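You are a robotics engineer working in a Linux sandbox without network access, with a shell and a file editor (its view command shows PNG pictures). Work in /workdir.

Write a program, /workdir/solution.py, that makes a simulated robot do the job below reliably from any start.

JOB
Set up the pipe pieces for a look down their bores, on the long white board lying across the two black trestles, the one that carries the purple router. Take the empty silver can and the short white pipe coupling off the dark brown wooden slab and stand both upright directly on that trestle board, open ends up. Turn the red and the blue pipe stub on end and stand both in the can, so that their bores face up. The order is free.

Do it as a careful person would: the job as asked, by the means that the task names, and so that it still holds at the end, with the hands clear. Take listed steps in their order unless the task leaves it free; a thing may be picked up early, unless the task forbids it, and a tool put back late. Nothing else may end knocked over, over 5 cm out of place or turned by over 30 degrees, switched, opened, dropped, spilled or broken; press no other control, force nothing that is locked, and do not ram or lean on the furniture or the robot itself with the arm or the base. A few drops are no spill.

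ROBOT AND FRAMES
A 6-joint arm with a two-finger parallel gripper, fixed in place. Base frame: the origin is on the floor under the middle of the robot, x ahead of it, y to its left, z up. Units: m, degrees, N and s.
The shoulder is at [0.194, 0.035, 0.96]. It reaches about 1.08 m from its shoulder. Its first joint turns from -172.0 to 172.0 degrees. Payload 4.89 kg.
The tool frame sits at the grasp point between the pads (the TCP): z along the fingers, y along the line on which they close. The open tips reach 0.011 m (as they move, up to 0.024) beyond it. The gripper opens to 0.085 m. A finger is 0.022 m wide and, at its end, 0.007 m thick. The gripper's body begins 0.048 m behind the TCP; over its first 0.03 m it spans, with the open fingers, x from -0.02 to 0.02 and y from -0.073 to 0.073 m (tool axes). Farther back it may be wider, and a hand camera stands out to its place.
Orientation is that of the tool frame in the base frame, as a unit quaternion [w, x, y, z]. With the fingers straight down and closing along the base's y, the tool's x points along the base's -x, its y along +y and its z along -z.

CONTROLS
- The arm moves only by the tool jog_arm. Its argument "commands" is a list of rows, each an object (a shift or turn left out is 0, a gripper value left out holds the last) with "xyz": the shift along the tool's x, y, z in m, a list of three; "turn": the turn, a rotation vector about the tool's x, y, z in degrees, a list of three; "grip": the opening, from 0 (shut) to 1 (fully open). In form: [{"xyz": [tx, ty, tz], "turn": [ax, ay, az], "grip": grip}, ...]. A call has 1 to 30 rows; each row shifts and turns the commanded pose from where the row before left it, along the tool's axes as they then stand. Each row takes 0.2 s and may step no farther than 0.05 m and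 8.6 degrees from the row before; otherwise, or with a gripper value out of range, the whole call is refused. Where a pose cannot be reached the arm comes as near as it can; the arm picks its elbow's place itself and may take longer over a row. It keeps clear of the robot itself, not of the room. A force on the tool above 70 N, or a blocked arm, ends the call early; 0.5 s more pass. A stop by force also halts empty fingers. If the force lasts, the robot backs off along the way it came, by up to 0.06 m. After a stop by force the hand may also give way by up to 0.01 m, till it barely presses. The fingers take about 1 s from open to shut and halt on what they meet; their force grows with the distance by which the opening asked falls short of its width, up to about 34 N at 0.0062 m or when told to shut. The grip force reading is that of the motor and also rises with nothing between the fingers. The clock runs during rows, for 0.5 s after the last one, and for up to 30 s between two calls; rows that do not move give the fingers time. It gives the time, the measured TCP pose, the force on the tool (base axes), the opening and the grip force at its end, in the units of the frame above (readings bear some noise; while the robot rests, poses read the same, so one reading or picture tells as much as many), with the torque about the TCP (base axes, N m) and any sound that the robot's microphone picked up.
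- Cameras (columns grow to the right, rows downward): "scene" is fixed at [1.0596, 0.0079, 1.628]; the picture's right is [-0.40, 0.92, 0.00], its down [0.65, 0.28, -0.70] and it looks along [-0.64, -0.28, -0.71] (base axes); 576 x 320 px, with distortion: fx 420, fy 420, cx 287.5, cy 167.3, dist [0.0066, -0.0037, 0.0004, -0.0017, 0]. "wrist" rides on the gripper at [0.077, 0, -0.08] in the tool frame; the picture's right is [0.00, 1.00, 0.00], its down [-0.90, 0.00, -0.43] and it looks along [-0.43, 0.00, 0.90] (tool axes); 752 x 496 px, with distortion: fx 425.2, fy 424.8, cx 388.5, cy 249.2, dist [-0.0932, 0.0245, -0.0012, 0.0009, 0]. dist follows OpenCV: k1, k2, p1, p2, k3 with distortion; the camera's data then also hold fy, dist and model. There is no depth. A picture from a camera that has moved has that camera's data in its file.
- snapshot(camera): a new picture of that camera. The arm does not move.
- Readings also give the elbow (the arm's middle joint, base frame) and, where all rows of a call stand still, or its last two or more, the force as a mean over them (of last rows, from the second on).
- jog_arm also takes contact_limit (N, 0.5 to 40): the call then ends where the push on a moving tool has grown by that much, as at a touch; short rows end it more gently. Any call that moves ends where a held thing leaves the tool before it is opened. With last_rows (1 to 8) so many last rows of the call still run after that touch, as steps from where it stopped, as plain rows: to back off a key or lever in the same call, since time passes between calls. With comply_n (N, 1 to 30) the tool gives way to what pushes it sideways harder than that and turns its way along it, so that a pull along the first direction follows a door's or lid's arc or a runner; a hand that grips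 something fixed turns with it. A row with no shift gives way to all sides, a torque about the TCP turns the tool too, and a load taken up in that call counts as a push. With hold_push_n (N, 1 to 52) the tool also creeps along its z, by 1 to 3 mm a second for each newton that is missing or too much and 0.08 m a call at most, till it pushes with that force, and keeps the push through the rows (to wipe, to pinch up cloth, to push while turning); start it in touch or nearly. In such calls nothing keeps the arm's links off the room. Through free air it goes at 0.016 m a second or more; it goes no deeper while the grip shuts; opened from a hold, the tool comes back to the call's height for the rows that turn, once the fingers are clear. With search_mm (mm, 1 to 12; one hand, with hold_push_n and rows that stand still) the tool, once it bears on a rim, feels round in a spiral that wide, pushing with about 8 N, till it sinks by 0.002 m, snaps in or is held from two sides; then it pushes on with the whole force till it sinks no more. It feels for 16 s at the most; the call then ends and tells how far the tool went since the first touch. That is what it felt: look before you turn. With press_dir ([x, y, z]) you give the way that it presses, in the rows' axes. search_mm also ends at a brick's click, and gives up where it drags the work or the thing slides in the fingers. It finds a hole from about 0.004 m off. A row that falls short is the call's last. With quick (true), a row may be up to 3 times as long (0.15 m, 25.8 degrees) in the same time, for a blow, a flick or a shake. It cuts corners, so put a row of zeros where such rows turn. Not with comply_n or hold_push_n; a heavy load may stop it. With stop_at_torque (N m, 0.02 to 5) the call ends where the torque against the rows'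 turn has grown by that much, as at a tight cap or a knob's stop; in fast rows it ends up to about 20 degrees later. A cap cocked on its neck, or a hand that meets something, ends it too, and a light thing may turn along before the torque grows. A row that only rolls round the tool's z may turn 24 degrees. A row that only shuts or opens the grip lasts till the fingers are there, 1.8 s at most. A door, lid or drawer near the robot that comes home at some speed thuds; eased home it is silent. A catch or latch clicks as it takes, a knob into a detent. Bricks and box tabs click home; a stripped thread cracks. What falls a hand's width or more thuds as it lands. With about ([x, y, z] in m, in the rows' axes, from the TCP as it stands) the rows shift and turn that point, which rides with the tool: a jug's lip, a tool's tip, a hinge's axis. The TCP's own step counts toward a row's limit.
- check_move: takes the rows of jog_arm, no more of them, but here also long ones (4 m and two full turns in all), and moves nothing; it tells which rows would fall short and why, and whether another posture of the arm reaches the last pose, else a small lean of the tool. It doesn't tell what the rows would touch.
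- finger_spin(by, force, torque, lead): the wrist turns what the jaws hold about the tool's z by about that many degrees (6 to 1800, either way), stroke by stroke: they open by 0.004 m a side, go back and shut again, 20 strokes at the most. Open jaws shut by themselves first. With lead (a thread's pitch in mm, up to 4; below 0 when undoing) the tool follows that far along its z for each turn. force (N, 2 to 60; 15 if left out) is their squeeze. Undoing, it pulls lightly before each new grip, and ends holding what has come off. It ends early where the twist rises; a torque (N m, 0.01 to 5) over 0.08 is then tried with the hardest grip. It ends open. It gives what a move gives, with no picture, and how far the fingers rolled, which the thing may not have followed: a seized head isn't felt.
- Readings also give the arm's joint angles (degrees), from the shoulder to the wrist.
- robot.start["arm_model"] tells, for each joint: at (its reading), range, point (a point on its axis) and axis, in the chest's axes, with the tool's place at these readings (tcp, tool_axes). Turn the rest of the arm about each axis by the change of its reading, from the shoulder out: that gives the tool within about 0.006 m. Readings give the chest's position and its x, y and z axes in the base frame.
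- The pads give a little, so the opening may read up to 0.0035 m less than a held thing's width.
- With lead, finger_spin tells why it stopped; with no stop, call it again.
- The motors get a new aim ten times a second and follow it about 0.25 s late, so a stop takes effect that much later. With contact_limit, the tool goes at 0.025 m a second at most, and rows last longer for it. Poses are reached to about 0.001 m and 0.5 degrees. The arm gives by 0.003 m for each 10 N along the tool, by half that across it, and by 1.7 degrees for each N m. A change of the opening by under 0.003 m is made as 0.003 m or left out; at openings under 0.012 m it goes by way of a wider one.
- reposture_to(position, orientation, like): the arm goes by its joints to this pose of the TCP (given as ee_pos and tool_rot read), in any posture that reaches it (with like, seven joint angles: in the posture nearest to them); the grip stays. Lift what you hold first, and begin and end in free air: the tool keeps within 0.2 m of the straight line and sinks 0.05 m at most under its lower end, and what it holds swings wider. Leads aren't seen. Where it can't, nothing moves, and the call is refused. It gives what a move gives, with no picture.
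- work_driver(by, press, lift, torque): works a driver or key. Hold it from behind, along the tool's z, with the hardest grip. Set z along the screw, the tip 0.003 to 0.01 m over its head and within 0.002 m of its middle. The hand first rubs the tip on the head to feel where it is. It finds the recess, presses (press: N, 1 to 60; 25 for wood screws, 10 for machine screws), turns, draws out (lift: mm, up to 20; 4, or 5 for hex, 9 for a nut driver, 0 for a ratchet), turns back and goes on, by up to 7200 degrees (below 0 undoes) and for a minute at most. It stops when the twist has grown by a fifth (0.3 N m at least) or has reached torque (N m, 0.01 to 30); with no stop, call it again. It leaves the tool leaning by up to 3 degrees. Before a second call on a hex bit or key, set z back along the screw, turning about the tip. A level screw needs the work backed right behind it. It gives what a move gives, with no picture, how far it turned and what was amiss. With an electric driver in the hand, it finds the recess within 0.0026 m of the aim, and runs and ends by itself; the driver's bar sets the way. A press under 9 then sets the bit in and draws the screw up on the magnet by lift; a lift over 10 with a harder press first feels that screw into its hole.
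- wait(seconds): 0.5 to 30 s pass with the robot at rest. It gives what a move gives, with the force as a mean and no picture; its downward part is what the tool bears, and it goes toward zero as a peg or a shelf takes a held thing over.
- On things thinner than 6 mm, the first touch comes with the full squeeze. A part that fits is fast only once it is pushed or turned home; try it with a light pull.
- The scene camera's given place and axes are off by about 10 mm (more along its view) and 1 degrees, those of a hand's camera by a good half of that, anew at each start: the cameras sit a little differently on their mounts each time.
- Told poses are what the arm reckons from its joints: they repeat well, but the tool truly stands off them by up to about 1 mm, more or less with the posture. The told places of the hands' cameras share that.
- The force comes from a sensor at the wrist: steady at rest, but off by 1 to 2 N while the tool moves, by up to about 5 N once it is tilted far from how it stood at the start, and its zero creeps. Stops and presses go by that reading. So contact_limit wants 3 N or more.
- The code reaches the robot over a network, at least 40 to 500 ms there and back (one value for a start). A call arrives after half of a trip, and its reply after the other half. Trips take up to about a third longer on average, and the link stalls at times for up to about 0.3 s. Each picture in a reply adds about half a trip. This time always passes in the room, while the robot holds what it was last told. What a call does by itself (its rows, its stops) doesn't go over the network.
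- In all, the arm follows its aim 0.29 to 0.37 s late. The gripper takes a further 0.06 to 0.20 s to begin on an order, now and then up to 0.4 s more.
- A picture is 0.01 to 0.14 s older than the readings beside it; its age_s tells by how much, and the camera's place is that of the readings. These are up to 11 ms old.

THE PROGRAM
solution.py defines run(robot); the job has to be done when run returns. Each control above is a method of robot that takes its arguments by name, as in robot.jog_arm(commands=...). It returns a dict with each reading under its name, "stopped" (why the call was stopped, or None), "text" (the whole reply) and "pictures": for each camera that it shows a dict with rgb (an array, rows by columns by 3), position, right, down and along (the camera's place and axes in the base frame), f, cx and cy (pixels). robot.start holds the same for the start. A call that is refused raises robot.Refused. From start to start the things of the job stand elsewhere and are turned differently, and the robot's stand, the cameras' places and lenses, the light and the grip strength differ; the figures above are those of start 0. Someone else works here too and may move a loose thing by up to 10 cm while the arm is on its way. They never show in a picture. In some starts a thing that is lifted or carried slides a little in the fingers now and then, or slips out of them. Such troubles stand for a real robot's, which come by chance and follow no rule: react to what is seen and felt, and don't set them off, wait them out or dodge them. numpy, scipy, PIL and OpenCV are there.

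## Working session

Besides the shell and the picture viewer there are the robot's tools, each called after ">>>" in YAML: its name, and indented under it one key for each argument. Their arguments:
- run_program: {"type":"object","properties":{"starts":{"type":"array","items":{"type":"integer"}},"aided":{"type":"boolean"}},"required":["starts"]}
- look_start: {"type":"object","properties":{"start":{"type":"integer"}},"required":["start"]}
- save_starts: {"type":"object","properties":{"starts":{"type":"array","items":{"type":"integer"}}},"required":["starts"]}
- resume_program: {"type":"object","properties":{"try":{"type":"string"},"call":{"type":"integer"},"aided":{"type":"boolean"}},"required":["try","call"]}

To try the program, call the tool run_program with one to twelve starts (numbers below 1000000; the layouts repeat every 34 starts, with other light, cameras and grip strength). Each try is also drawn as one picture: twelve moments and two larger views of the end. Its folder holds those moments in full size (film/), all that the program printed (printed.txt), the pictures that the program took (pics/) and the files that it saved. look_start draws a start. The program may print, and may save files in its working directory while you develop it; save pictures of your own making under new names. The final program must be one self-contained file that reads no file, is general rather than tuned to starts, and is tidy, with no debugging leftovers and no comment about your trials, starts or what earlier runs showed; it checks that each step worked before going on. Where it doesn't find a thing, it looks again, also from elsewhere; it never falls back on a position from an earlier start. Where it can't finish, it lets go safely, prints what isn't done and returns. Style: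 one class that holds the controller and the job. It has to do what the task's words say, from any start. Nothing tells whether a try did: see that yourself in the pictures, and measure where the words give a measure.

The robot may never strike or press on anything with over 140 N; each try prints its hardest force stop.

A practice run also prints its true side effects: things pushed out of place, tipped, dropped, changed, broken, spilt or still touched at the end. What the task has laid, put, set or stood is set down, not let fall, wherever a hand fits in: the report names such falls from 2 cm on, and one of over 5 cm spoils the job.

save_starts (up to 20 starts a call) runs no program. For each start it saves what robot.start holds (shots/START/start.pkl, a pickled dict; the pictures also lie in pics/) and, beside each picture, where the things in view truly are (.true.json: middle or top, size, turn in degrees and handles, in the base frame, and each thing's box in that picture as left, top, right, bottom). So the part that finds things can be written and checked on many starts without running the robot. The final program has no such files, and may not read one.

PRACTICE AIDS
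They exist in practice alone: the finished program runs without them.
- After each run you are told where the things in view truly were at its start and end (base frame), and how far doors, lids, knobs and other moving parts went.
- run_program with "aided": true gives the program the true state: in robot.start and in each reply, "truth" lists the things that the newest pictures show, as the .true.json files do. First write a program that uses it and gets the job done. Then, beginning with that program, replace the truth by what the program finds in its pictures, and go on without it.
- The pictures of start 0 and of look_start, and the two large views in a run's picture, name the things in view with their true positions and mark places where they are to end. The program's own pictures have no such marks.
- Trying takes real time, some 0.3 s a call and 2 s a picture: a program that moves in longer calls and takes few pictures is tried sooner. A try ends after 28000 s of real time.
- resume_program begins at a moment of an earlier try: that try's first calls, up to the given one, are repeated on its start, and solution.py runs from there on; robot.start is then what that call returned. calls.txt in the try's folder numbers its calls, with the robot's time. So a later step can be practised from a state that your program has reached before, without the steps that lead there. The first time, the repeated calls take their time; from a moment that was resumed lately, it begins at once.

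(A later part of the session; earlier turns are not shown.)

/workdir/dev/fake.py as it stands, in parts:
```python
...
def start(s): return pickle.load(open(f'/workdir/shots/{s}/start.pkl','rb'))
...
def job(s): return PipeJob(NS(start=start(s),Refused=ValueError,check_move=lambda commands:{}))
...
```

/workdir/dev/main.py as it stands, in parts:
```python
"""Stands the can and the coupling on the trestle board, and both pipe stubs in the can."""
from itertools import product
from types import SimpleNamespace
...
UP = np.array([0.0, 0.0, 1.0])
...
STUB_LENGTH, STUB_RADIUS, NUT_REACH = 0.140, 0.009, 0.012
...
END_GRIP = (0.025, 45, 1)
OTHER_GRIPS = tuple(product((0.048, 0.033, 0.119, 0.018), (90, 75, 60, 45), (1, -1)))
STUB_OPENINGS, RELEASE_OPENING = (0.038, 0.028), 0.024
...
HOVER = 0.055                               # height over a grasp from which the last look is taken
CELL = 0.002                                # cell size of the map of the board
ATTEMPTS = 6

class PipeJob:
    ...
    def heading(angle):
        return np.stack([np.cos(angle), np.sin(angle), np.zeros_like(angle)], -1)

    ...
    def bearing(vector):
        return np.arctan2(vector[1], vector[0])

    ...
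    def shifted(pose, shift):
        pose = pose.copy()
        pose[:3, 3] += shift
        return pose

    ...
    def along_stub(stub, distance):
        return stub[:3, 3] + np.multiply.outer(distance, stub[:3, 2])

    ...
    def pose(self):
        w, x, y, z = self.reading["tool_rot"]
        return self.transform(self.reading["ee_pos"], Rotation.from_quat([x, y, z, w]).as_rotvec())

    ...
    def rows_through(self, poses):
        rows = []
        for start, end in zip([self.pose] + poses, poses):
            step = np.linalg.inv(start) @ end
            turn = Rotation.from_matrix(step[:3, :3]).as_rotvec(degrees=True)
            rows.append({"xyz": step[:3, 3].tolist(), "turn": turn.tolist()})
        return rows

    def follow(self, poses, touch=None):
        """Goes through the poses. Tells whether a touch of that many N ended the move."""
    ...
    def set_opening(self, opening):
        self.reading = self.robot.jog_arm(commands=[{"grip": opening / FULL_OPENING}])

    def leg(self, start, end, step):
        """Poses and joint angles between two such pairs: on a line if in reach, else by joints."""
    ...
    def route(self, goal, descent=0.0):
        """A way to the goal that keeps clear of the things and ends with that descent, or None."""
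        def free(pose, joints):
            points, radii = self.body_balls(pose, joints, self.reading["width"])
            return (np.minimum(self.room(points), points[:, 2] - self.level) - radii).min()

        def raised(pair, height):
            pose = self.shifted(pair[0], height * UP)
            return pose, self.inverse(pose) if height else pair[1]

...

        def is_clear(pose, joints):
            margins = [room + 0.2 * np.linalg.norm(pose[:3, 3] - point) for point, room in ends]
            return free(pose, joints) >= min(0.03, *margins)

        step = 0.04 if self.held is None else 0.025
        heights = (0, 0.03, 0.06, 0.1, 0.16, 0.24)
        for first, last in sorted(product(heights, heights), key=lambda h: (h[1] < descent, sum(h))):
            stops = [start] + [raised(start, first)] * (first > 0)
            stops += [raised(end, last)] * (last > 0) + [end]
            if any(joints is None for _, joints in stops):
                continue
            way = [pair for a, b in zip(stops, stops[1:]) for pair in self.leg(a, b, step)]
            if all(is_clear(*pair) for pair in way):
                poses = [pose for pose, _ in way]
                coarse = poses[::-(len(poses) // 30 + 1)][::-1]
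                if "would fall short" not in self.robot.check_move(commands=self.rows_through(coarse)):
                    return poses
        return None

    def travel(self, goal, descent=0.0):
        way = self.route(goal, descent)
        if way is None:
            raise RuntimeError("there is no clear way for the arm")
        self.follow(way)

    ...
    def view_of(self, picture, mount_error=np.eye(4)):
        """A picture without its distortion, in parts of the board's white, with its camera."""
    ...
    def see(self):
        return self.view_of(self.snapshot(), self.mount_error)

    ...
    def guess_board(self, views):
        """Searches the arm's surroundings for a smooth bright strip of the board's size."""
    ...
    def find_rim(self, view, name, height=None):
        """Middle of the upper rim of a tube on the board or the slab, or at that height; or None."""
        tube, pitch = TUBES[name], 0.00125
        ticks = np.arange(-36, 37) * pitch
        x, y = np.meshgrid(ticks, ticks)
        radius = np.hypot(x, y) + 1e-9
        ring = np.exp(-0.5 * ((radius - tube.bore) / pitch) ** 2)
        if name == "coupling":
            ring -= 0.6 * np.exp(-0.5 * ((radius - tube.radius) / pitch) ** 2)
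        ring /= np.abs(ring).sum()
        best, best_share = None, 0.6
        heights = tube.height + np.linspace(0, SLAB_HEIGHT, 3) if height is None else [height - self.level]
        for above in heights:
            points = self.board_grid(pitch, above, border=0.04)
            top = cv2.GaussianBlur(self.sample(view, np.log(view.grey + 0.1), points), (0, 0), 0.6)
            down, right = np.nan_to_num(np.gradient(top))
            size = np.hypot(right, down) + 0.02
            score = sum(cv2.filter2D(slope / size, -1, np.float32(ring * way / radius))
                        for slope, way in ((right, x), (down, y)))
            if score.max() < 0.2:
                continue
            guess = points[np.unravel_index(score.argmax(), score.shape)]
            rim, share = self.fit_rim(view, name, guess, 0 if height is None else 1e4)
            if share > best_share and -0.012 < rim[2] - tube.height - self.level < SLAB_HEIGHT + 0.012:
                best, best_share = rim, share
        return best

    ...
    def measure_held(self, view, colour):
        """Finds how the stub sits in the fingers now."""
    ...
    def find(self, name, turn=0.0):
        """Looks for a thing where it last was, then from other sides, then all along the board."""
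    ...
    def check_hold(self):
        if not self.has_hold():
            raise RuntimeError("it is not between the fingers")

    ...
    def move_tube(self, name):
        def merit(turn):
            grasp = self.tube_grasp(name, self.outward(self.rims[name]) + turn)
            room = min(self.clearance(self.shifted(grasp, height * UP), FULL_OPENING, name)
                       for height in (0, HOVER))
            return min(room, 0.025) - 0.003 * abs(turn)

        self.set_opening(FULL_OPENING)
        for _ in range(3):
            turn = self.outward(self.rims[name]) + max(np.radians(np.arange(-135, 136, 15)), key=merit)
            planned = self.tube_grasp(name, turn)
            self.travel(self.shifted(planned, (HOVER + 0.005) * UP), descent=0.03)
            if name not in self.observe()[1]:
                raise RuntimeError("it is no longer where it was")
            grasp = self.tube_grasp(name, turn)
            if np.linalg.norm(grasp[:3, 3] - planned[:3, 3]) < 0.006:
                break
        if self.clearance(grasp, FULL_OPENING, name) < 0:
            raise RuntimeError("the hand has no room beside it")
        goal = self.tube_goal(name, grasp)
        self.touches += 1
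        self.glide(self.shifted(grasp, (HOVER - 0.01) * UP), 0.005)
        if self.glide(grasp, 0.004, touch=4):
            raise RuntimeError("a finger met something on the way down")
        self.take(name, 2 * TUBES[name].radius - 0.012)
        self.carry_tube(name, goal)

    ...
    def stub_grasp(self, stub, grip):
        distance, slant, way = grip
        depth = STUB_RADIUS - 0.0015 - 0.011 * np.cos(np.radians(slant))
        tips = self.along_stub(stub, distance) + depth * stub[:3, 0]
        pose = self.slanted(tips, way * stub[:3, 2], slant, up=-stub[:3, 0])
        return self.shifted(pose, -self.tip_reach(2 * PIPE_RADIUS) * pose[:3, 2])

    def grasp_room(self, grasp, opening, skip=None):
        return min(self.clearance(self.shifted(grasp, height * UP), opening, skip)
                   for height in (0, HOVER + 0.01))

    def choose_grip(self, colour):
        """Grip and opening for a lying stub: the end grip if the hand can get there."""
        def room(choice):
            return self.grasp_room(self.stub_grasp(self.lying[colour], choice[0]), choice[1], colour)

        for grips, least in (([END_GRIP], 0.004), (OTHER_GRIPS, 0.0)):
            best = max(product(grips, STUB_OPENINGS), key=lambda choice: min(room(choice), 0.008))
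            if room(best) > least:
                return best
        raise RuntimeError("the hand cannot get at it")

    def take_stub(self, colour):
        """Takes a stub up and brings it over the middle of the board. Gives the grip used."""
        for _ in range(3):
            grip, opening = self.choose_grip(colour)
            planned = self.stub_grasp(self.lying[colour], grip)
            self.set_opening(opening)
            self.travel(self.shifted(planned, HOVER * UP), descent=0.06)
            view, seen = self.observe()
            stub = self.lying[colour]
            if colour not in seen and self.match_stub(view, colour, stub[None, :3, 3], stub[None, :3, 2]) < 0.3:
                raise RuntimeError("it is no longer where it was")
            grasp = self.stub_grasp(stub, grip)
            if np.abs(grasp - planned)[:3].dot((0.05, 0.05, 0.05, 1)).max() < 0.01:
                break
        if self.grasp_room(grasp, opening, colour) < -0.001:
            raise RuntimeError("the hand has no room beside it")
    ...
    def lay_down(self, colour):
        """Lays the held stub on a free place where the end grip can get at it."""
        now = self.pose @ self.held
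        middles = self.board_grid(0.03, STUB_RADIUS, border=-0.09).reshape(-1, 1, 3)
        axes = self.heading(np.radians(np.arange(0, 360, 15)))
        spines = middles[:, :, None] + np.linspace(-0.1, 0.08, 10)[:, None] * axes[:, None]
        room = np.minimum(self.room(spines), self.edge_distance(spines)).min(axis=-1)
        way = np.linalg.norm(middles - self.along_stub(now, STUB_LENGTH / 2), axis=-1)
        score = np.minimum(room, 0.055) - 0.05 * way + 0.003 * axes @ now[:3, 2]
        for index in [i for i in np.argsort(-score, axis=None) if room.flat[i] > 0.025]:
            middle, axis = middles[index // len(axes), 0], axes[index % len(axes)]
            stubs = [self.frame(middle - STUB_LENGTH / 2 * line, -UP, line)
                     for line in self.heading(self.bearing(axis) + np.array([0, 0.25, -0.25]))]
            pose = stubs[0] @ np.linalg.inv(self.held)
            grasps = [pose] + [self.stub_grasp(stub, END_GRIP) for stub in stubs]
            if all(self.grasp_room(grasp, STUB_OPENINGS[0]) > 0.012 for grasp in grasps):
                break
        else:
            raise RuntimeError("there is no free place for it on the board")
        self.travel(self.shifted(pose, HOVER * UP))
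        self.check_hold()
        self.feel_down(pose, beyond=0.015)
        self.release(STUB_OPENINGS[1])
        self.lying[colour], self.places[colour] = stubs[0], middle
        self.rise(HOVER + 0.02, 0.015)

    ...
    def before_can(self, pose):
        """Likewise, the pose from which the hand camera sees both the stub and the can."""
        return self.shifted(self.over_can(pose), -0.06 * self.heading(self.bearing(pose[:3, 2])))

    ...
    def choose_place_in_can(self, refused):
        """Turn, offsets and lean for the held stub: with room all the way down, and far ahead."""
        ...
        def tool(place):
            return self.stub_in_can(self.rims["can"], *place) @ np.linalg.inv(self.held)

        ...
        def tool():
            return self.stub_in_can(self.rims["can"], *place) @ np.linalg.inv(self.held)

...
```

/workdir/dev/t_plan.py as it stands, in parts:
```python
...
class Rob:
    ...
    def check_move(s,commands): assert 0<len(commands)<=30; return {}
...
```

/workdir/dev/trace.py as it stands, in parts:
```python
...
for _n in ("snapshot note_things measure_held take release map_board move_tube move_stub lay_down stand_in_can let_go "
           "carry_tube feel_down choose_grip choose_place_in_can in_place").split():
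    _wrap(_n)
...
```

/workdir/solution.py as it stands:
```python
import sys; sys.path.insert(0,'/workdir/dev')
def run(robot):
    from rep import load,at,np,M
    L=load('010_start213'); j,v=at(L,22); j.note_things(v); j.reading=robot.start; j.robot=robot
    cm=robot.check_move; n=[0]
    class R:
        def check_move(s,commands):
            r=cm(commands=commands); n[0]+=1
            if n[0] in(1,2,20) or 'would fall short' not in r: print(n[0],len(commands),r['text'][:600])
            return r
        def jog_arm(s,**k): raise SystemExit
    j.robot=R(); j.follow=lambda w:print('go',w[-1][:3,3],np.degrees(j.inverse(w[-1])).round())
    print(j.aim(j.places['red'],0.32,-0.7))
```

```bash
cd /workdir; cp dev/main.py solution.py; cp dev/main.py dev/main_v1.py; cat dev/t_plan.py; cat dev/fake.py; cat dev/rep.py; cat runs/010_*213*/trace.txt 2>/dev/null | cut -c1-220 | head -120; ls runs | tail -20
```

```text
from fake import *
from scipy.spatial.transform import Rotation as Rot
import traceback
N={'can':'stir stick can','coupling':'drain coupling','red':'red pipe stub','blue':'blue pipe stub'}
class Rob:
    Refused=ValueError
    def __init__(s,st): s.start=st; s.r={k:st[k] for k in('ee_pos','tool_rot','width')}; s.r['stopped']=None; s.rows=0; s.j=None
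    def check_move(s,commands): assert 0<len(commands)<=30; return {}
    def wait(s,seconds): return dict(s.r)
    def jog_arm(s,commands,contact_limit=None):
        T=s.j.pose; assert 0<len(commands)<=30
        for c in commands:
            s.rows+=1
            if 'grip' in c:
                w=c['grip']*0.085; s.r['width']={0:0.016,68:0.079,44:0.055}.get(round(w*1000),w); continue
            assert np.linalg.norm(c['xyz'])<=0.05 and np.linalg.norm(c['turn'])<=8.6,c
            T=T@s.j.transform(c['xyz'],np.radians(c['turn']))
            if s.j.inverse(T,strict=False) is None: print('   unreachable row')
        x,y,z,w=Rot.from_matrix(T[:3,:3]).as_quat(); s.r.update(ee_pos=T[:3,3].copy(),tool_rot=[w,x,y,z]); return dict(s.r)
class J(PipeJob):
    def survey(j):
        T=j.T; b=T['primed board']; j.board=j.transform(np.r_[b['centre'][:2],0.809],np.radians(b['yaw'])*UP); j.clear_map()
        ok=[j.aim(p,M.SURVEY_HEIGHT,0) and round(np.degrees(np.arccos(-j.pose[2,2]))) for p in j.stations()]; j.log.append(f'survey{ok}')
        j.bare[:]=True
        sg=np.sign(j.on_board(np.array(T['drain coupling']['centre'])))
        T['walnut worktop sample']=dict(centre=j.placed(j.board,sg*[0.178,0.059,0]),yaw=b['yaw'],size=[.22,.12,.03])
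        for n in('walnut worktop sample','copper elbow'):
            if n not in T: continue
            t=T[n]; l=j.placed(np.linalg.inv(j.transform(t['centre'],np.radians(t['yaw'])*UP)),j.cells)
            j.bare&=~((abs(l[...,0])<t['size'][0]/2+0.003)&(abs(l[...,1])<t['size'][1]/2+0.003)) if 'wal' in n else np.hypot(l[...,0],l[...,1])>0.032
        j.gap=M.CELL*cv2.distanceTransform(np.uint8(j.bare),cv2.DIST_L2,0)
        sg=np.sign(j.on_board(np.array(T['walnut worktop sample']['centre']))[0])
        j.router=np.array(T['trim router']['centre']) if 'trim router' in T else j.placed(j.board,np.array([-0.38*sg,0,0.1]))
        for n,k in N.items():
            t=T[k]
            if n in M.TUBES: j.rims[n]=j.places[n]=np.r_[t['centre'][:2],t['foot_top_z'][1]]
            else:
                a=j.heading(np.radians(t['yaw'])); j.lying[n]=j.frame(t['centre']-0.07*a,-UP,a); j.places[n]=np.array(t['centre'])
    def see(j): return None
    def observe(j): return None,set(N)
    def measure_held(j,v,c): pass
    def find_rim(j,v,n,height=None): return j.rims[n]
    def feel_down(j,goal,beyond=0): j.glide(goal); return -0.002
    def choose_grip(j,c):
        g=super().choose_grip(c); j.log.append(f"{c}{'' if g[0]==M.END_GRIP else g[0]}{'' if g[1]>0.03 else 'N'}:{1000*j.grasp_room(j.stub_grasp(j.lying[c],g[0]),g[1],c):.0f}"); return g
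    def line_up(j,c,r):
        p,g=super().line_up(c,r); j.log.append('in%.1f,%.0f,%.0f,%.0f'%(p[0],1000*p[1],1000*p[2],np.degrees(p[3]))); j.log.append('%.1f'%(1000*(j.room_in_can(j.placed(g,(b:=j.hand_balls(0.024))[:,:3]))-b[:,3]).min())); j.top=(j.stub_in_can(j.rims['can'],*p)[:3,3]-j.rims['can'])*[1,1,0]; return p,g
    def stand_in_can(j,c): super().stand_in_can(c); j.standing[c]=j.top
    def move_tube(j,n): super().move_tube(n); j.log.append(f'{n}{(100*j.on_board(j.rims[n])[:2]).round().astype(int).tolist()}')
def merged(s):
    T=truth(s)
    for o in (s+34,s+68,s+102):
        try: T={**truth(o),**T}
        except FileNotFoundError: pass
    return T
M.print=lambda *a:j.log.append('!'+' '.join(map(str,a))[:60]) if not a[0].startswith('Done') else None
for s in (range(int(sys.argv[1]),34,2) if len(sys.argv)==2 else map(int,sys.argv[2:])):
    r=Rob(start(s)); j=J(r); r.j=j; j.T=merged(s); j.log=[]; t=time.time()
    try: j.run()
    except Exception: traceback.print_exc()
    print(s,' '.join(j.log),r.rows,'%.0fs'%(time.time()-t),flush=True)
import sys,json,pickle,time,numpy as np,cv2
sys.path.insert(0,'/workdir/dev')
import main as M
from main import PipeJob,UP
from types import SimpleNamespace as NS
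def start(s): return pickle.load(open(f'/workdir/shots/{s}/start.pkl','rb'))
def truth(s):
    T={}
    for c in('scene','wrist'):
        for t in json.load(open(f'/workdir/shots/{s}/pics/000_{c}.true.json'))['things']: T[t['name']]=t
    return T
def job(s): return PipeJob(NS(start=start(s),Refused=ValueError,check_move=lambda commands:{}))
def board_err(j,b):
    y=np.radians(b['yaw']); d=j.board[:3,3]-b['centre']-UP*0.01; u=np.array([np.cos(y),np.sin(y),0])
    return np.round([1000*d@u,1000*d@np.cross(UP,u),1000*d[2],(np.degrees(j.bearing(j.board[:3,0])-y)+90)%180-90],1)
from fake import *
def load(run): return pickle.load(open(f'/workdir/runs/{run}/log.pkl','rb'))
def at(L,i):
    j=job(0); vars(j).update(L[i]['state']); j.reading=L[i]['r']
    if j.board is not None:
        bare=j.bare; j.clear_map(); j.bare=bare
        j.gap=M.CELL*cv2.distanceTransform(1-cv2.morphologyEx(np.uint8(~bare),cv2.MORPH_OPEN,np.ones((3,3),np.uint8)),cv2.DIST_L2,0)
    return j,j.view_of(L[i]['pic'],j.mount_error)
def sheet(ims,n=2,scale=1):
    ims=[cv2.resize(i,None,fx=scale,fy=scale,interpolation=cv2.INTER_AREA) for i in ims]
    while len(ims)%n: ims.append(np.zeros_like(ims[0]))
    cv2.imwrite('/workdir/dev/v.png',np.vstack([np.hstack(ims[i:i+n]) for i in range(0,len(ims),n)])[...,::-1])
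def img(v): return np.clip(v.rgb*180,0,255).astype(np.uint8).copy()
def draw_held(j,v,im):
    S=j.pose@j.held
    for p in j.project(v.lens,v.pose,j.along_stub(S,np.array([0,.0665,.0735,.082,.112,.126,.14]))): cv2.circle(im,tuple(p.round().astype(int)),2,(0,255,0),-1)
25.2 note_things (view)  #3 blue[0.7051, -0.3326, 0.8178] red[0.6346, -0.5185, 0.8178]
25.2 note_things (view)  #3 blue[0.7056, -0.3317, 0.8178] can[0.6538, -0.095, 0.9584] coupling[0.6482, -0.2096, 0.886]
25.2 note_things (view)  #3 
25.2 note_things (view)  #3 
25.2 map_board () True [0.5804, 0.0202, 0.8088] mount [0.0004, 0.0013, 0.0113] router [0.5193, 0.4241, 0.9338]
36.1 note_things (view)  #4 blue[0.7062, -0.3316, 0.8178] can[0.6537, -0.0949, 0.9594] coupling[0.6492, -0.2093, 0.8858]
36.1 in_place (can,0.0000) False 
36.1 >> move_tube (can)
42.1 note_things (view)  #5 can[0.653, -0.095, 0.9591] coupling[0.649, -0.2094, 0.8846]
50.0 take (can,0.0680) None w 0.0788 at [0.6532, -0.0948, 0.9393]
50.0 >> carry_tube (can,[0.5773, 0.045, 0.9078])
59.8 feel_down ([0.5773, 0.045, 0.9078]) 0.0019 
61.2 release (0.0850) None w 0.0852 at [0.5776, 0.044, 0.9098]
63.8 carry_tube (can,[0.5773, 0.045, 0.9078]) None 
63.8 move_tube (can) None 
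66.1 note_things (view)  #6 blue[0.7058, -0.3311, 0.8178] can[0.5779, 0.044, 0.9297] coupling[0.6486, -0.2086, 0.8854]
66.1 in_place (can,0.0000) True 
70.2 note_things (view)  #7 blue[0.7059, -0.3319, 0.8178] coupling[0.6491, -0.21, 0.8854] red[0.6341, -0.5172, 0.8178]
70.2 in_place (coupling,0.0000) False 
70.2 >> move_tube (coupling)
75.5 note_things (view)  #8 coupling[0.6771, -0.1599, 0.8847]
78.6 note_things (view)  #9 coupling[0.6776, -0.1596, 0.8845]
87.0 take (coupling,0.0440) None w 0.0548 at [0.6778, -0.1602, 0.872]
87.0 >> carry_tube (coupling,[0.5595, -0.2192, 0.8418])
96.4 feel_down ([0.5595, -0.2192, 0.8418]) 0.0001 
98.2 release (0.0850) None w 0.0852 at [0.5593, -0.2186, 0.8419]
100.8 carry_tube (coupling,[0.5595, -0.2192, 0.8418]) None 
100.8 move_tube (coupling) None 
103.2 note_things (view)  #10 blue[0.7054, -0.3321, 0.8178] coupling[0.5587, -0.2186, 0.8555]
103.2 in_place (coupling,0.0000) True 
107.4 note_things (view)  #11 red[0.6345, -0.5183, 0.8178]
107.4 in_place (red,0.0000) False 
107.4 >> move_stub (red)
107.4 choose_grip (red) ((0.0480,90,1),0.0380) 
113.5 note_things (view)  #12 
121.6 feel_down ([0.6554, -0.5252, 0.8342]) -0.0019 
124.6 take (red,0.0000) None w 0.0161 at [0.6554, -0.5249, 0.8337]
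127.1 >> lay_down (red)
136.5 feel_down ([0.6575, -0.4651, 0.8341]) -0.0004 
138.1 release (0.0280) None w 0.0283 at [0.6564, -0.4644, 0.8337]
140.1 lay_down (red) None 
140.1 move_stub (red) None 
144.7 note_things (view)  #13 blue[0.7054, -0.3325, 0.8178] red[0.6414, -0.4813, 0.8178]
144.7 in_place (red,0.0000) False 
144.7 >> move_stub (red)
144.7 choose_grip (red) ((0.0250,45,1),0.0380) 
153.0 note_things (view)  #14 red[0.6408, -0.4807, 0.8178]
161.4 feel_down ([0.6844, -0.4368, 0.835]) -0.0018 
164.3 take (red,0.0000) None w 0.0161 at [0.6843, -0.4364, 0.8352]
166.9 >> stand_in_can (red)
166.9 measure_held (view,red) None #15 top [-0.0211, -0.0004, 0.0119] axis [0.7623, 0.0023, 0.6473]
166.9 choose_place_in_can (()) (0.0000,0.0200,0,0.0350) 
174.9 measure_held (view,red) None #16 top [-0.022, -0.0, 0.012] axis [0.7676, 0.0008, 0.641]
180.1 note_things (view)  #17 can[0.578, 0.0439, 0.9298] coupling[0.5588, -0.2173, 0.855]
180.1 choose_place_in_can (()) (0.0000,0.0200,0,0.0350) 
185.5 measure_held (view,red) None #18 top [-0.0227, 0.0, 0.0125] axis [0.7761, 0.0023, 0.6306]
190.6 note_things (view)  #19 can[0.5779, 0.0442, 0.9297] coupling[0.5588, -0.217, 0.855]
190.6 choose_place_in_can (()) (0.0000,0.0200,0,0.0350) 
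196.0 measure_held (view,red) None #20 top [-0.0216, -0.0, 0.0118] axis [0.7602, 0.0032, 0.6496]
201.1 note_things (view)  #21 can[0.578, 0.0441, 0.93] coupling[0.5589, -0.2173, 0.8548]
201.1 !! stand_in_can RuntimeError('the can does not stay in view') [0.5604, 0.0432, 1.1687] 0.0161 [0.1, -0.4, -0.6]
201.1 !! move_stub RuntimeError('the can does not stay in view') [0.5604, 0.0432, 1.1687] 0.0161 [0.1, -0.4, -0.6]
201.1 >> let_go ()
204.3 >> lay_down (red)
215.3 feel_down ([0.6144, 0.2047, 0.8408]) -0.0045 
216.8 release (0.0280) None w 0.0276 at [0.6139, 0.2035, 0.8364]
218.8 lay_down (red) None 
221.0 let_go () None 
225.5 note_things (view)  #22 red[0.5609, 0.1738, 0.8178]
225.5 in_place (red,0.7000) False 
225.5 >> move_stub (red)
225.5 choose_grip (red) ((0.0250,45,1),0.0380) 
228.1 !! move_stub RuntimeError('there is no clear way for the arm') [0.5524, 0.1605, 1.0575] 0.0376 [0.1, -0.1, 0.5]
228.1 >> let_go ()
230.7 let_go () None 
251.8 note_things (view)  #23 can[0.577, 0.0453, 0.9306] coupling[0.5615, -0.2216, 0.8529] red[0.5624, 0.1726, 0.8178]
251.8 in_place (red,-0.7000) False 
251.8 >> move_stub (red)
251.8 choose_grip (red) ((0.0250,45,1),0.0380) 
261.7 note_things (view)  #24 red[0.5608, 0.1732, 0.8178]
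269.4 feel_down ([0.6145, 0.204, 0.835]) -0.0015 
272.4 take (red,0.0000) None w 0.0161 at [0.6146, 0.2036, 0.8356]
274.8 >> stand_in_can (red)
274.8 measure_held (view,red) None #25 top [-0.0219, -0.0002, 0.0118] axis [0.7641, 0.0095, 0.6451]
274.8 choose_place_in_can (()) (0.0000,0.0200,0,0.0350) 
282.3 measure_held (view,red) None #26 top [-0.0227, -0.0001, 0.0113] axis [0.765, 0.0088, 0.644]
287.4 note_things (view)  #27 can[0.5778, 0.0443, 0.9298] coupling[0.5588, -0.217, 0.8549]
287.4 choose_place_in_can (()) (0.0000,0.0200,0,0.0350) 
292.8 measure_held (view,red) None #28 top [-0.0225, -0.0, 0.0119] axis [0.7668, 0.0066, 0.6418]
292.8 choose_place_in_can (()) (0.0000,0.0200,0,0.0350) 
296.3 measure_held (view,red) None #29 top [-0.0221, -0.0001, 0.011] axis [0.7552, 0.0079, 0.6555]
307.4 feel_down ([0.5796, 0.0446, 0.9451]) -0.0006 
308.9 release (0.0240) None w 0.0244 at [0.5786, 0.0437, 0.9445]
313.5 stand_in_can (red) None 
313.5 move_stub (red) None 
318.4 note_things (view)  #30 can[0.5781, 0.0437, 0.9306] coupling[0.559, -0.2177, 0.8558] red[0.0225, 0.0015, 0.0]
318.4 in_place (red,-0.7000) True 
323.6 note_things (view)  #31 blue[0.7055, -0.3324, 0.8178]
323.6 in_place (blue,0.0000) False 
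323.6 >> move_stub (blue)
323.6 choose_grip (blue) ((0.0480,90,1),0.0380) 
329.4 note_things (view)  #32 
337.5 feel_down ([0.7275, -0.332, 0.8342]) -0.0021 
340.6 take (blue,0.0000) None w 0.0161 at [0.7277, -0.3313, 0.8345]
345.2 >> lay_down (blue)
353.2 feel_down ([0.6136, -0.3464, 0.8344]) -0.0001 
354.8 release (0.0280) None w 0.0283 at [0.6132, -0.3455, 0.8343]
356.8 lay_down (blue) None 
356.8 move_stub (blue) None 
359.0 note_things (view)  #33 blue[0.5939, -0.3344, 0.8178] coupling[0.5587, -0.2196, 0.8551]
359.0 in_place (blue,0.0000) False 
359.0 >> move_stub (blue)
359.0 choose_grip (blue) ((0.0250,45,1),0.0380) 
365.2 note_things (view)  #34 blue[0.5936, -0.3342, 0.8178]
373.3 feel_down ([0.6471, -0.3653, 0.835]) -0.0015 
376.2 take (blue,0.0000) None w 0.0161 at [0.6471, -0.3646, 0.8356]
378.6 >> stand_in_can (blue)
378.6 measure_held (view,blue) None #35 top [-0.0229, -0.0, 0.012] axis [0.7686, -0.0164, 0.6395]
378.6 choose_place_in_can (()) (0.0000,-0.0120,0,0.0850) 
385.7 measure_held (view,blue) None #36 top [-0.0225, 0.0005, 0.0116] axis [0.7607, -0.0138, 0.6489]
006_start23
006_start29
006_start8
006_start9
009_start204
009_start205
009_start216
010_start206
010_start207
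010_start210
010_start211
010_start213
010_start214
010_start215
010_start217
010_start220
010_start229
010_start233
010_start237
011_start213
```

```bash
cd /workdir; python - <<'EOF'
p='dev/main.py'; s=open(p).read()
def rep(a,b):
    global s
    assert s.count(a)==1,(s.count(a),a)
    s=s.replace(a,b)
rep('''        def is_clear(pose, joints):
            margins = [room + 0.2 * np.linalg.norm(pose[:3, 3] - point) for point, room in ends]
            return free(pose, joints) >= min(0.03, *margins)

        step = 0.04 if self.held is None else 0.025
        heights = (0, 0.03, 0.06, 0.1, 0.16, 0.24)
        for first, last in sorted(product(heights, heights), key=lambda h: (h[1] < descent, sum(h))):
            stops = [start] + [raised(start, first)] * (first > 0)
            stops += [raised(end, last)] * (last > 0) + [end]
            if any(joints is None for _, joints in stops):
                continue
            way = [pair for a, b in zip(stops, stops[1:]) for pair in self.leg(a, b, step)]
            if all(is_clear(*pair) for pair in way):
                poses = [pose for pose, _ in way]
                coarse = poses[::-(len(poses) // 30 + 1)][::-1]
                if "would fall short" not in self.robot.check_move(commands=self.rows_through(coarse)):
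                    return poses
        return None
''','''        def is_clear(pose, joints, margin):
            near_ends = [room + 0.2 * np.linalg.norm(pose[:3, 3] - point) for point, room in ends]
            return free(pose, joints) >= min(margin, *near_ends)

        def clear_ways():
            step = 0.04 if self.held is None else 0.025
            lifts = sorted(product(LIFTS, LIFTS), key=lambda lift: (lift[1] < descent, sum(lift)))
            for margin, (first, last) in product(MARGINS, lifts):
                stops = [start] + [raised(start, first)] * (first > 0)
                stops += [raised(end, last)] * (last > 0) + [end]
                if all(joints is not None for _, joints in stops):
                    way = [pair for a, b in zip(stops, stops[1:]) for pair in self.leg(a, b, step)]
                    if all(is_clear(*pair, margin) for pair in way):
                        yield [pose for pose, _ in way]

        for poses in islice(clear_ways(), 4):
            coarse = poses[::-(len(poses) // 30 + 1)][::-1]
            if "would fall short" not in self.robot.check_move(commands=self.rows_through(coarse)):
                return poses
        return None
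''')
rep('from itertools import product','from itertools import islice, product')
rep('''CELL = 0.002                                # cell size of the map of the board
''','''LIFTS = (0, 0.03, 0.06, 0.1, 0.16, 0.24)    # heights by which a way may pass over its ends
MARGINS = (0.03, 0.014)                     # room that a way keeps: if it can, and at least
CELL = 0.002                                # cell size of the map of the board
''')
rep('''        best, best_share = None, 0.6
''','''        best, best_share = None, 0.6 if height is None else 0.45
''')
rep('''-0.06 * self.heading(self.bearing(pose[:3, 2])))''','''-0.075 * self.heading(self.bearing(pose[:3, 2])))''')
rep('''        for _ in range(3):
            place, before = self.choose_place_in_can(refused), self.rims["can"]
            self.travel(self.before_can(tool()))
            self.check_hold()
            view = self.see()
            self.measure_held(view, colour)
            rim = self.find_rim(view, "can", height=before[2])
            if rim is None:
                self.find("can")
            elif np.linalg.norm(rim - before) > 0.004:
                self.rims["can"] = self.places["can"] = rim
            else:
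                break
        else:
            raise RuntimeError("the can does not stay in view")
''','''        place, known = self.choose_place_in_can(refused), self.rims["can"]
        self.travel(self.before_can(tool()))
        self.check_hold()
        view = self.see()
        self.measure_held(view, colour)
        rim = self.find_rim(view, "can", height=known[2])
        if rim is None or np.linalg.norm(rim - known) > 0.004:
            self.find("can")
''')
rep('''    def choose_grip(self, colour):
        """Grip and opening for a lying stub: the end grip if the hand can get there."""
        def room(choice):
            return self.grasp_room(self.stub_grasp(self.lying[colour], choice[0]), choice[1], colour)

        for grips, least in (([END_GRIP], 0.004), (OTHER_GRIPS, 0.0)):
            best = max(product(grips, STUB_OPENINGS), key=lambda choice: min(room(choice), 0.008))
            if room(best) > least:
                return best
        raise RuntimeError("the hand cannot get at it")
''','''    def reach_over_stub(self, colour):
        """Brings the hand over a lying stub, for the end grip if it can. Gives grip and opening."""
        stub = self.lying[colour]
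        for grips, least in (([END_GRIP], 0.004), (OTHER_GRIPS, 0.0)):
            room = {(grip, opening): self.grasp_room(self.stub_grasp(stub, grip), opening, colour)
                    for grip, opening in product(grips, STUB_OPENINGS)}
            choices = [choice for choice in room if room[choice] > least]
            for grip, opening in sorted(choices, key=lambda choice: -min(room[choice], 0.008)):
                self.set_opening(opening)
                way = self.route(self.shifted(self.stub_grasp(stub, grip), HOVER * UP), descent=0.06)
                if way is not None:
                    self.follow(way)
                    return grip, opening
        raise RuntimeError("the hand cannot get at it")
''')
rep('''            grip, opening = self.choose_grip(colour)
            planned = self.stub_grasp(self.lying[colour], grip)
            self.set_opening(opening)
            self.travel(self.shifted(planned, HOVER * UP), descent=0.06)
''','''            grip, opening = self.reach_over_stub(colour)
            planned = self.stub_grasp(self.lying[colour], grip)
''')
rep('''            if all(self.grasp_room(grasp, STUB_OPENINGS[0]) > 0.012 for grasp in grasps):
                break
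        else:
            raise RuntimeError("there is no free place for it on the board")
        self.travel(self.shifted(pose, HOVER * UP))
''','''            if all(self.grasp_room(grasp, STUB_OPENINGS[0]) > 0.012 for grasp in grasps):
                way = self.route(self.shifted(pose, HOVER * UP))
                if way is not None:
                    break
        else:
            raise RuntimeError("there is no free place for it on the board")
        self.follow(way)
''')
rep('''        way = np.linalg.norm(middles - self.along_stub(now, STUB_LENGTH / 2), axis=-1)
        score = np.minimum(room, 0.055) - 0.05 * way + 0.003 * axes @ now[:3, 2]
''','''        distance = np.linalg.norm(middles - self.along_stub(now, STUB_LENGTH / 2), axis=-1)
        score = np.minimum(room, 0.055) - 0.05 * distance + 0.003 * axes @ now[:3, 2]
''')
open(p,'w').write(s)
EOF
sed -i 's/choose_grip choose_place/reach_over_stub choose_place/' dev/trace.py
sed -i 's/def choose_grip(j,c)/def reach_over_stub(j,c)/; s/super().choose_grip(c)/super().reach_over_stub(c)/' dev/t_plan.py
cd dev; export OMP_NUM_THREADS=1 OPENBLAS_NUM_THREADS=1; (timeout 550 python t_plan.py 0 > p0.txt 2>&1 & timeout 550 python t_plan.py 1 > p1.txt 2>&1; wait); cat p0.txt p1.txt | sort -n | cut -c1-250 | sed 's/survey\[[^]]*\]//'
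```

```text
0  can[-2, 0] coupling[37, 6] red:73 in0.0,20,0,2 6.8 blue:46 in0.0,-16,0,5 7.3 472 2s
1  can[-2, 0] coupling[23, -8] red(0.048, 90, 1):12 red:16 in0.0,20,0,2 6.8 blue:148 in0.0,-16,0,5 7.3 497 2s
2  can[-2, 0] coupling[22, -8] red:5 in0.0,20,0,2 6.8 blue:125 in0.0,-16,0,5 7.3 422 2s
3  can[-2, 0] coupling[37, 4] red:71 in0.0,20,0,2 6.8 blue(0.048, 90, 1):70 blue:109 in0.0,-16,0,5 7.3 506 4s
4  can[-2, 0] coupling[24, -8] red:146 in0.0,20,0,2 6.8 blue(0.048, 90, 1):86 blue:158 in0.0,-16,0,5 7.3 478 2s
5  can[-2, 0] coupling[24, -8] red(0.048, 90, 1):39 red:28 in0.0,20,0,2 6.8 blue:110 in0.0,-16,0,5 7.3 462 2s
6  can[-2, 0] coupling[21, -8] red(0.048, 75, -1):73 red:50 in0.0,20,0,2 6.8 blue:49 in0.0,-16,0,5 7.3 541 7s
7  can[-2, 0] coupling[36, 4] red:25 in0.0,20,0,2 6.8 blue(0.048, 90, 1):61 blue:34 in0.0,-16,0,5 7.3 518 2s
8  can[-2, 0] coupling[21, -8] red:13 in0.0,20,0,2 6.8 blue(0.048, 90, 1):75 blue:24 in0.0,-16,0,5 7.3 501 2s
9  can[-2, 0] coupling[24, -8] red(0.048, 90, 1):142 red:57 in0.0,20,0,2 6.8 blue(0.048, 90, 1):38 blue:28 in0.0,-16,0,5 7.3 517 3s
10  can[-2, 0] coupling[23, -8] red:29 in0.0,20,0,2 6.8 blue(0.048, 90, -1):128 blue:20 in0.0,-16,0,5 7.3 478 2s
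11  can[-2, 0] coupling[37, 6] red(0.048, 90, -1):153 red:50 in0.0,20,0,2 6.8 blue(0.119, 45, -1):60 blue:186 in0.0,-16,0,5 7.3 585 4s
12  can[-2, 0] coupling[37, 6] red:59 in0.0,20,0,2 6.8 blue:85 in0.0,-16,0,5 7.3 438 2s
13  can[-2, 0] coupling[40, 7] red:14 in0.0,20,0,2 6.8 blue:105 in0.0,-16,0,5 7.3 428 2s
14  can[-2, 0] coupling[37, 2] red(0.048, 90, 1):141 red:90 in0.0,20,0,2 6.8 blue:46 in0.0,-16,0,5 7.3 537 3s
15  can[-2, 0] coupling[37, 7] red:78 in0.0,20,0,2 6.8 blue:159 in0.0,-16,0,5 7.3 430 2s
16  can[-2, 0] coupling[19, -8] red(0.048, 90, 1):48 red:41 in0.0,20,0,2 6.8 blue:115 in0.0,-16,0,5 7.3 546 3s
17  can[-2, 0] coupling[21, -8] red:9 in0.0,20,0,2 6.8 blue(0.048, 90, 1):217 blue:235 in0.0,-16,0,5 7.3 499 4s
18  can[-2, 0] coupling[24, -8] red:14 in0.0,20,0,2 6.8 blue(0.048, 90, 1):186 blue:71 in0.0,-16,0,5 7.3 471 3s
19  can[-2, 0] coupling[37, 1] red:38 in0.0,20,0,2 6.8 blue(0.048, 90, 1):90 blue:109 in0.0,-16,0,5 7.3 501 2s
20  can[-2, 0] coupling[37, 7] red:28 in0.0,20,0,2 6.8 blue:27 in0.0,-16,0,5 7.3 455 2s
21  can[-2, 0] coupling[19, -8] red:80 in0.0,20,0,2 6.8 blue:14 in0.0,-16,0,5 7.3 412 2s
22  can[-2, 0] coupling[26, -8] red(0.048, 90, 1):80 red:22 in0.0,20,0,2 6.8 blue(0.048, 90, 1):153 blue:235 in0.0,-16,0,5 7.3 605 4s
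23  can[-2, 0] coupling[25, -8] red:14 in0.0,20,0,2 6.8 blue:171 in0.0,-16,0,5 7.3 435 2s
24  can[-2, 0] coupling[24, -8] red:44 in0.0,20,0,2 6.8 blue:32 in0.0,-16,0,5 7.3 448 2s
25  can[-2, 0] coupling[25, -8] red:32 in0.0,20,0,2 6.8 blue:41 in0.0,-16,0,5 7.3 451 2s
26  can[-2, 0] coupling[37, 7] red(0.048, 90, 1):136 red:115 in0.0,20,0,2 6.8 blue(0.048, 90, 1):70 blue:134 in0.0,-16,0,5 7.3 604 6s
27  can[-2, 0] coupling[23, -8] red(0.048, 90, 1):104 red:38 in0.0,20,0,2 6.8 blue:45 in0.0,-16,0,5 7.3 518 3s
28  can[-2, 0] coupling[22, -8] red:91 in0.0,20,0,2 6.8 blue:64 in0.0,-16,0,5 7.3 443 2s
29  can[-2, 0] coupling[11, -8] red:14 in0.0,20,0,2 6.8 blue(0.048, 90, -1):77 blue:82 in0.0,-16,0,5 7.3 502 2s
30  can[-2, 0] coupling[26, -8] red(0.048, 90, 1):27 red:22 in0.0,20,0,2 6.8 blue(0.048, 90, 1):137 blue:45 in0.0,-16,0,5 7.3 608 3s
31  can[-2, 0] coupling[24, -8] red(0.048, 90, 1):46 red:49 in0.0,20,0,2 6.8 blue(0.048, 90, 1):173 blue:100 in0.0,-16,0,5 7.3 511 2s
32  can[-2, 0] coupling[14, -8] red(0.048, 90, -1):32 red:41 in0.0,20,0,2 6.8 blue:232 in0.0,-16,0,5 7.3 495 2s
33  can[-2, 0] coupling[23, -8] red(0.048, 75, -1):79 red:82 in0.0,20,0,2 6.8 blue(0.048, 90, 1):89 blue:14 in0.0,-16,0,5 7.3 590 6s
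```

```bash
cd /workdir; cat dev/main.py dev/trace.py > solution.py; python -c "import ast;ast.parse(open('solution.py').read())"
```

```text
(no output)
```

>>> run_program:
  starts: [247,250,252,253,254,255,256,257,258,259,260,261]

```text
start 247: the simulator could not run this start; take another

start 250: the program ran to its end; ended at 216 s after 128 calls; force stops 0; side effects: none; picture: runs/012_start250/film.png
truly, at the start (base frame, m): stir stick can middle [0.295, -0.538, 0.899], turned 121.0 degrees; primed board middle [0.283, -0.665, 0.799], turned 52.0 degrees; drain coupling middle [0.381, -0.469, 0.861], turned -45.0 degrees; red pipe stub middle [0.519, -0.454, 0.818], turned -137.0 degrees; blue pipe stub middle [0.615, -0.071, 0.818], turned -138.0 degrees
truly, at the end (base frame, m): stir stick can middle [0.249, -0.708, 0.869], turned 121.0 degrees; primed board middle [0.283, -0.665, 0.799], turned 52.0 degrees; drain coupling middle [0.468, -0.345, 0.831], turned -44.0 degrees; red pipe stub middle [0.262, -0.703, 0.881], turned -109.0 degrees; blue pipe stub middle [0.246, -0.716, 0.88], turned 92.0 degrees; walnut worktop sample middle [0.347, -0.488, 0.824], turned 52.0 degrees; trim router middle [0.046, -0.964, 0.903], turned -35.0 degrees
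Done: can and coupling stand on the board, and both stubs stand in the can.

start 252: the simulator could not run this start; take another

start 253: the simulator could not run this start; take another

start 254: the simulator could not run this start; take another

start 255: the program ran to its end; ended at 326 s after 186 calls; force stops 0; side effects: none; picture: runs/012_start255/film.png
truly, at the start (base frame, m): stir stick can middle [0.753, -0.095, 0.899], turned -180.0 degrees; primed board middle [0.68, 0.02, 0.799], turned -83.0 degrees; drain coupling middle [0.745, -0.181, 0.861], turned -170.0 degrees; red pipe stub middle [0.624, -0.373, 0.818], turned 52.0 degrees; blue pipe stub middle [0.634, -0.521, 0.818], turned 121.0 degrees; walnut worktop sample middle [0.76, -0.15, 0.824], turned -83.0 degrees
truly, at the end (base frame, m): stir stick can middle [0.674, 0.044, 0.869], turned 180.0 degrees; primed board middle [0.68, 0.02, 0.799], turned -83.0 degrees; drain coupling middle [0.627, -0.133, 0.831], turned -167.0 degrees; red pipe stub middle [0.673, 0.044, 0.878], turned 2.0 degrees; blue pipe stub middle [0.672, 0.027, 0.883], turned -32.0 degrees; battery pack middle [0.64, 0.4, 1.021], turned -170.0 degrees; walnut worktop sample middle [0.76, -0.15, 0.824], turned -83.0 degrees
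truly, parts that move: trim router switch turns from 0 (shut) to 50 (open) degrees: -0 at the start, -0 to -0 on the way, -0 at the end
Done: can and coupling stand on the board, and both stubs stand in the can.

start 256: the simulator could not run this start; take another

start 257: the program did not end by itself; ended at 1 s after 1 calls; force stops 0; side effects: none; picture: runs/012_start257/film.png
truly, at the start (base frame, m): stir stick can middle [0.712, -0.136, 0.899], turned 158.0 degrees; primed board middle [0.63, -0.03, 0.799], turned -83.0 degrees; drain coupling middle [0.749, -0.267, 0.861], turned 16.0 degrees; red pipe stub middle [0.586, -0.284, 0.818], turned 78.0 degrees; blue pipe stub middle [0.801, -0.485, 0.818], turned 91.0 degrees; battery pack middle [0.59, 0.35, 1.021], turned -170.0 degrees; trim router switch middle [0.582, 0.395, 0.919], turned to -0.0 degrees (shut 0.0, open 50.0); trim router middle [0.586, 0.349, 0.903], turned -170.0 degrees
truly, at the end (base frame, m): stir stick can middle [0.712, -0.136, 0.899], turned 158.0 degrees; primed board middle [0.63, -0.03, 0.799], turned -83.0 degrees; drain coupling middle [0.749, -0.267, 0.861], turned 16.0 degrees; red pipe stub middle [0.586, -0.284, 0.818], turned 78.0 degrees; blue pipe stub middle [0.801, -0.485, 0.818], turned 91.0 degrees; battery pack middle [0.59, 0.35, 1.021], turned -170.0 degrees; trim router switch middle [0.582, 0.395, 0.919], turned to -0.0 degrees (shut 0.0, open 50.0); trim router middle [0.586, 0.349, 0.903], turned -170.0 degrees
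truly, parts that move: trim router switch turns from 0 (shut) to 50 (open) degrees: -0 at the start, -0 to -0 on the way, -0 at the end

start 258: the simulator could not run this start; take another

start 259: the simulator could not run this start; take another

start 260: the simulator could not run this start; take another

start 261: the program ran to its end; ended at 280 s after 135 calls; force stops 0; side effects: none; picture: runs/012_start261/film.png
truly, at the start (base frame, m): stir stick can middle [0.667, -0.09, 0.899], turned 60.0 degrees; primed board middle [0.58, 0.02, 0.799], turned -83.0 degrees; drain coupling middle [0.644, -0.22, 0.861], turned -137.0 degrees; red pipe stub middle [0.63, -0.389, 0.818], turned -122.0 degrees; blue pipe stub middle [0.659, -0.521, 0.818], turned -2.0 degrees; battery pack middle [0.54, 0.4, 1.021], turned -170.0 degrees
truly, at the end (base frame, m): stir stick can middle [0.585, 0.042, 0.869], turned 63.0 degrees; primed board middle [0.58, 0.02, 0.799], turned -83.0 degrees; drain coupling middle [0.543, -0.252, 0.831], turned -133.0 degrees; red pipe stub middle [0.605, 0.043, 0.883], turned -158.0 degrees; blue pipe stub middle [0.569, 0.041, 0.883], turned 132.0 degrees; walnut worktop sample middle [0.66, -0.15, 0.824], turned -83.0 degrees; battery pack middle [0.54, 0.4, 1.021], turned -170.0 degrees
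truly, parts that move: trim router switch turns from 0 (shut) to 50 (open) degrees: -0 at the start, -0 to -0 on the way, -0 at the end
Done: can and coupling stand on the board, and both stubs stand in the can.
```

```bash
cd /workdir; ls -la runs/ | grep 012_; for d in runs/012_start257 runs/012_start247 runs/012_start252; do echo "== $d"; ls -la $d 2>/dev/null; cat $d/printed.txt $d/calls.txt $d/trace.txt 2>/dev/null | head -20; done; df -h /workdir /tmp; free -m; du -sh runs; ps aux --sort=-%mem | head -8
```

```text
drwxr-xr-x  4 agent agent 4096 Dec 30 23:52 012_start247
drwxr-xr-x  4 agent agent 4096 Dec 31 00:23 012_start250
drwxr-xr-x  4 agent agent 4096 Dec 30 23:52 012_start252
drwxr-xr-x  4 agent agent 4096 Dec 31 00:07 012_start253
drwxr-xr-x  4 agent agent 4096 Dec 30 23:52 012_start254
drwxr-xr-x  4 agent agent 4096 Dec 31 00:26 012_start255
drwxr-xr-x  4 agent agent 4096 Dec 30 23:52 012_start256
drwxr-xr-x  4 agent agent 4096 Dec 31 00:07 012_start257
drwxr-xr-x  4 agent agent 4096 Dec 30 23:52 012_start258
drwxr-xr-x  4 agent agent 4096 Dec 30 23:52 012_start259
drwxr-xr-x  4 agent agent 4096 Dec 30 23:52 012_start260
drwxr-xr-x  4 agent agent 4096 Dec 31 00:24 012_start261
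== runs/012_start257
total 940
drwxr-xr-x  4 agent agent   4096 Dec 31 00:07 .
drwxr-xr-x 43 agent agent   4096 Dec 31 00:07 ..
-rw-r--r--  1 agent agent     16 Jan  1  1970 calls.txt
drwxr-xr-x  2 agent agent   4096 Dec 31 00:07 film
-rw-r--r--  1 agent agent 866986 Jan  1  1970 film.png
drwxr-xr-x  2 agent agent   4096 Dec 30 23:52 pics
-rw-r--r--  1 agent agent      0 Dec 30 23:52 printed.txt
-rw-r--r--  1 agent agent  70241 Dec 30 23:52 solution.py
-rw-r--r--  1 agent agent      0 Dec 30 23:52 trace.txt
1 1.0 s jog_arm
== runs/012_start247
total 88
drwxr-xr-x  4 agent agent  4096 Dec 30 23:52 .
drwxr-xr-x 43 agent agent  4096 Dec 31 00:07 ..
drwxr-xr-x  2 agent agent  4096 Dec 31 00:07 .link
drwxr-xr-x  2 agent agent  4096 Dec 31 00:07 pics
-rw-r--r--  1 agent agent     0 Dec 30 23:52 printed.txt
-rw-r--r--  1 agent agent 70241 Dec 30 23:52 solution.py
-rw-r--r--  1 agent agent     0 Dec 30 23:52 trace.txt
== runs/012_start252
total 88
drwxr-xr-x  4 agent agent  4096 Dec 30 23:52 .
drwxr-xr-x 43 agent agent  4096 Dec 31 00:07 ..
drwxr-xr-x  2 agent agent  4096 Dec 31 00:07 .link
drwxr-xr-x  2 agent agent  4096 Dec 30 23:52 pics
-rw-r--r--  1 agent agent     0 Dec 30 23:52 printed.txt
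-rw-r--r--  1 agent agent 70241 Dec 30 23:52 solution.py
-rw-r--r--  1 agent agent     0 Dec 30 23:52 trace.txt
Filesystem      Size  Used Avail Use% Mounted on
/dev/vda        252G  3.4G   78G   5% /
/dev/vda        252G  3.4G   78G   5% /
               total        used        free      shared  buff/cache   available
Mem:            3984         246        3830          13          64        3738
Swap:              0           0           0
1.9G	runs
USER       PID %CPU %MEM    VSZ   RSS TTY      STAT START   TIME COMMAND
root         1  0.3  0.3  65432 13640 ?        S<Ll Dec30   1:20 /process_api --firecracker-init --addr 0.0.0.0:2024 --max-ws-buffer-size 32768 --block-local-connections --log-vsock-port 5002 --control-vsock-port 5001 --listen-vsock-port 2024 --tcp-readiness-only --auth-required
agent    16497  0.0  0.1   7112  4240 ?        R    00:42   0:00 ps aux --sort=-%mem
agent      451  0.0  0.0   6448  3628 ?        Ss   Dec30   0:00 bash /dev/fd/3
agent    16479  0.0  0.0   6448  3620 ?        S    00:42   0:00 bash /dev/fd/3
agent    16480  0.0  0.0   6188  3324 ?        S    00:42   0:00 bash /dev/fd/3
agent    16498  0.0  0.0   7696  3252 ?        S    00:42   0:00 head -8
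```

```bash
cd /workdir/dev; export OMP_NUM_THREADS=1 OPENBLAS_NUM_THREADS=1; cat > t_mem.py <<'EOF'
from fake import *
import resource
def mb(): return resource.getrusage(resource.RUSAGE_SELF).ru_maxrss//1024
j=job(0); print('before',mb(),'MB'); t=time.process_time()
j.guess_board([j.view_of(p) for p in j.robot.start['pictures'].values()]); print('after',mb(),'MB',round(time.process_time()-t,1),'s',j.board[:3,3])
EOF
python t_mem.py; ls -la ../runs/012_start250/log.pkl; dmesg 2>/dev/null | tail -5
```

```text
before 92 MB
after 1005 MB 6.6 s [0.58131413 0.031207   0.79      ]
-rw-r--r-- 1 agent agent 32246419 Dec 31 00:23 ../runs/012_start250/log.pkl
```

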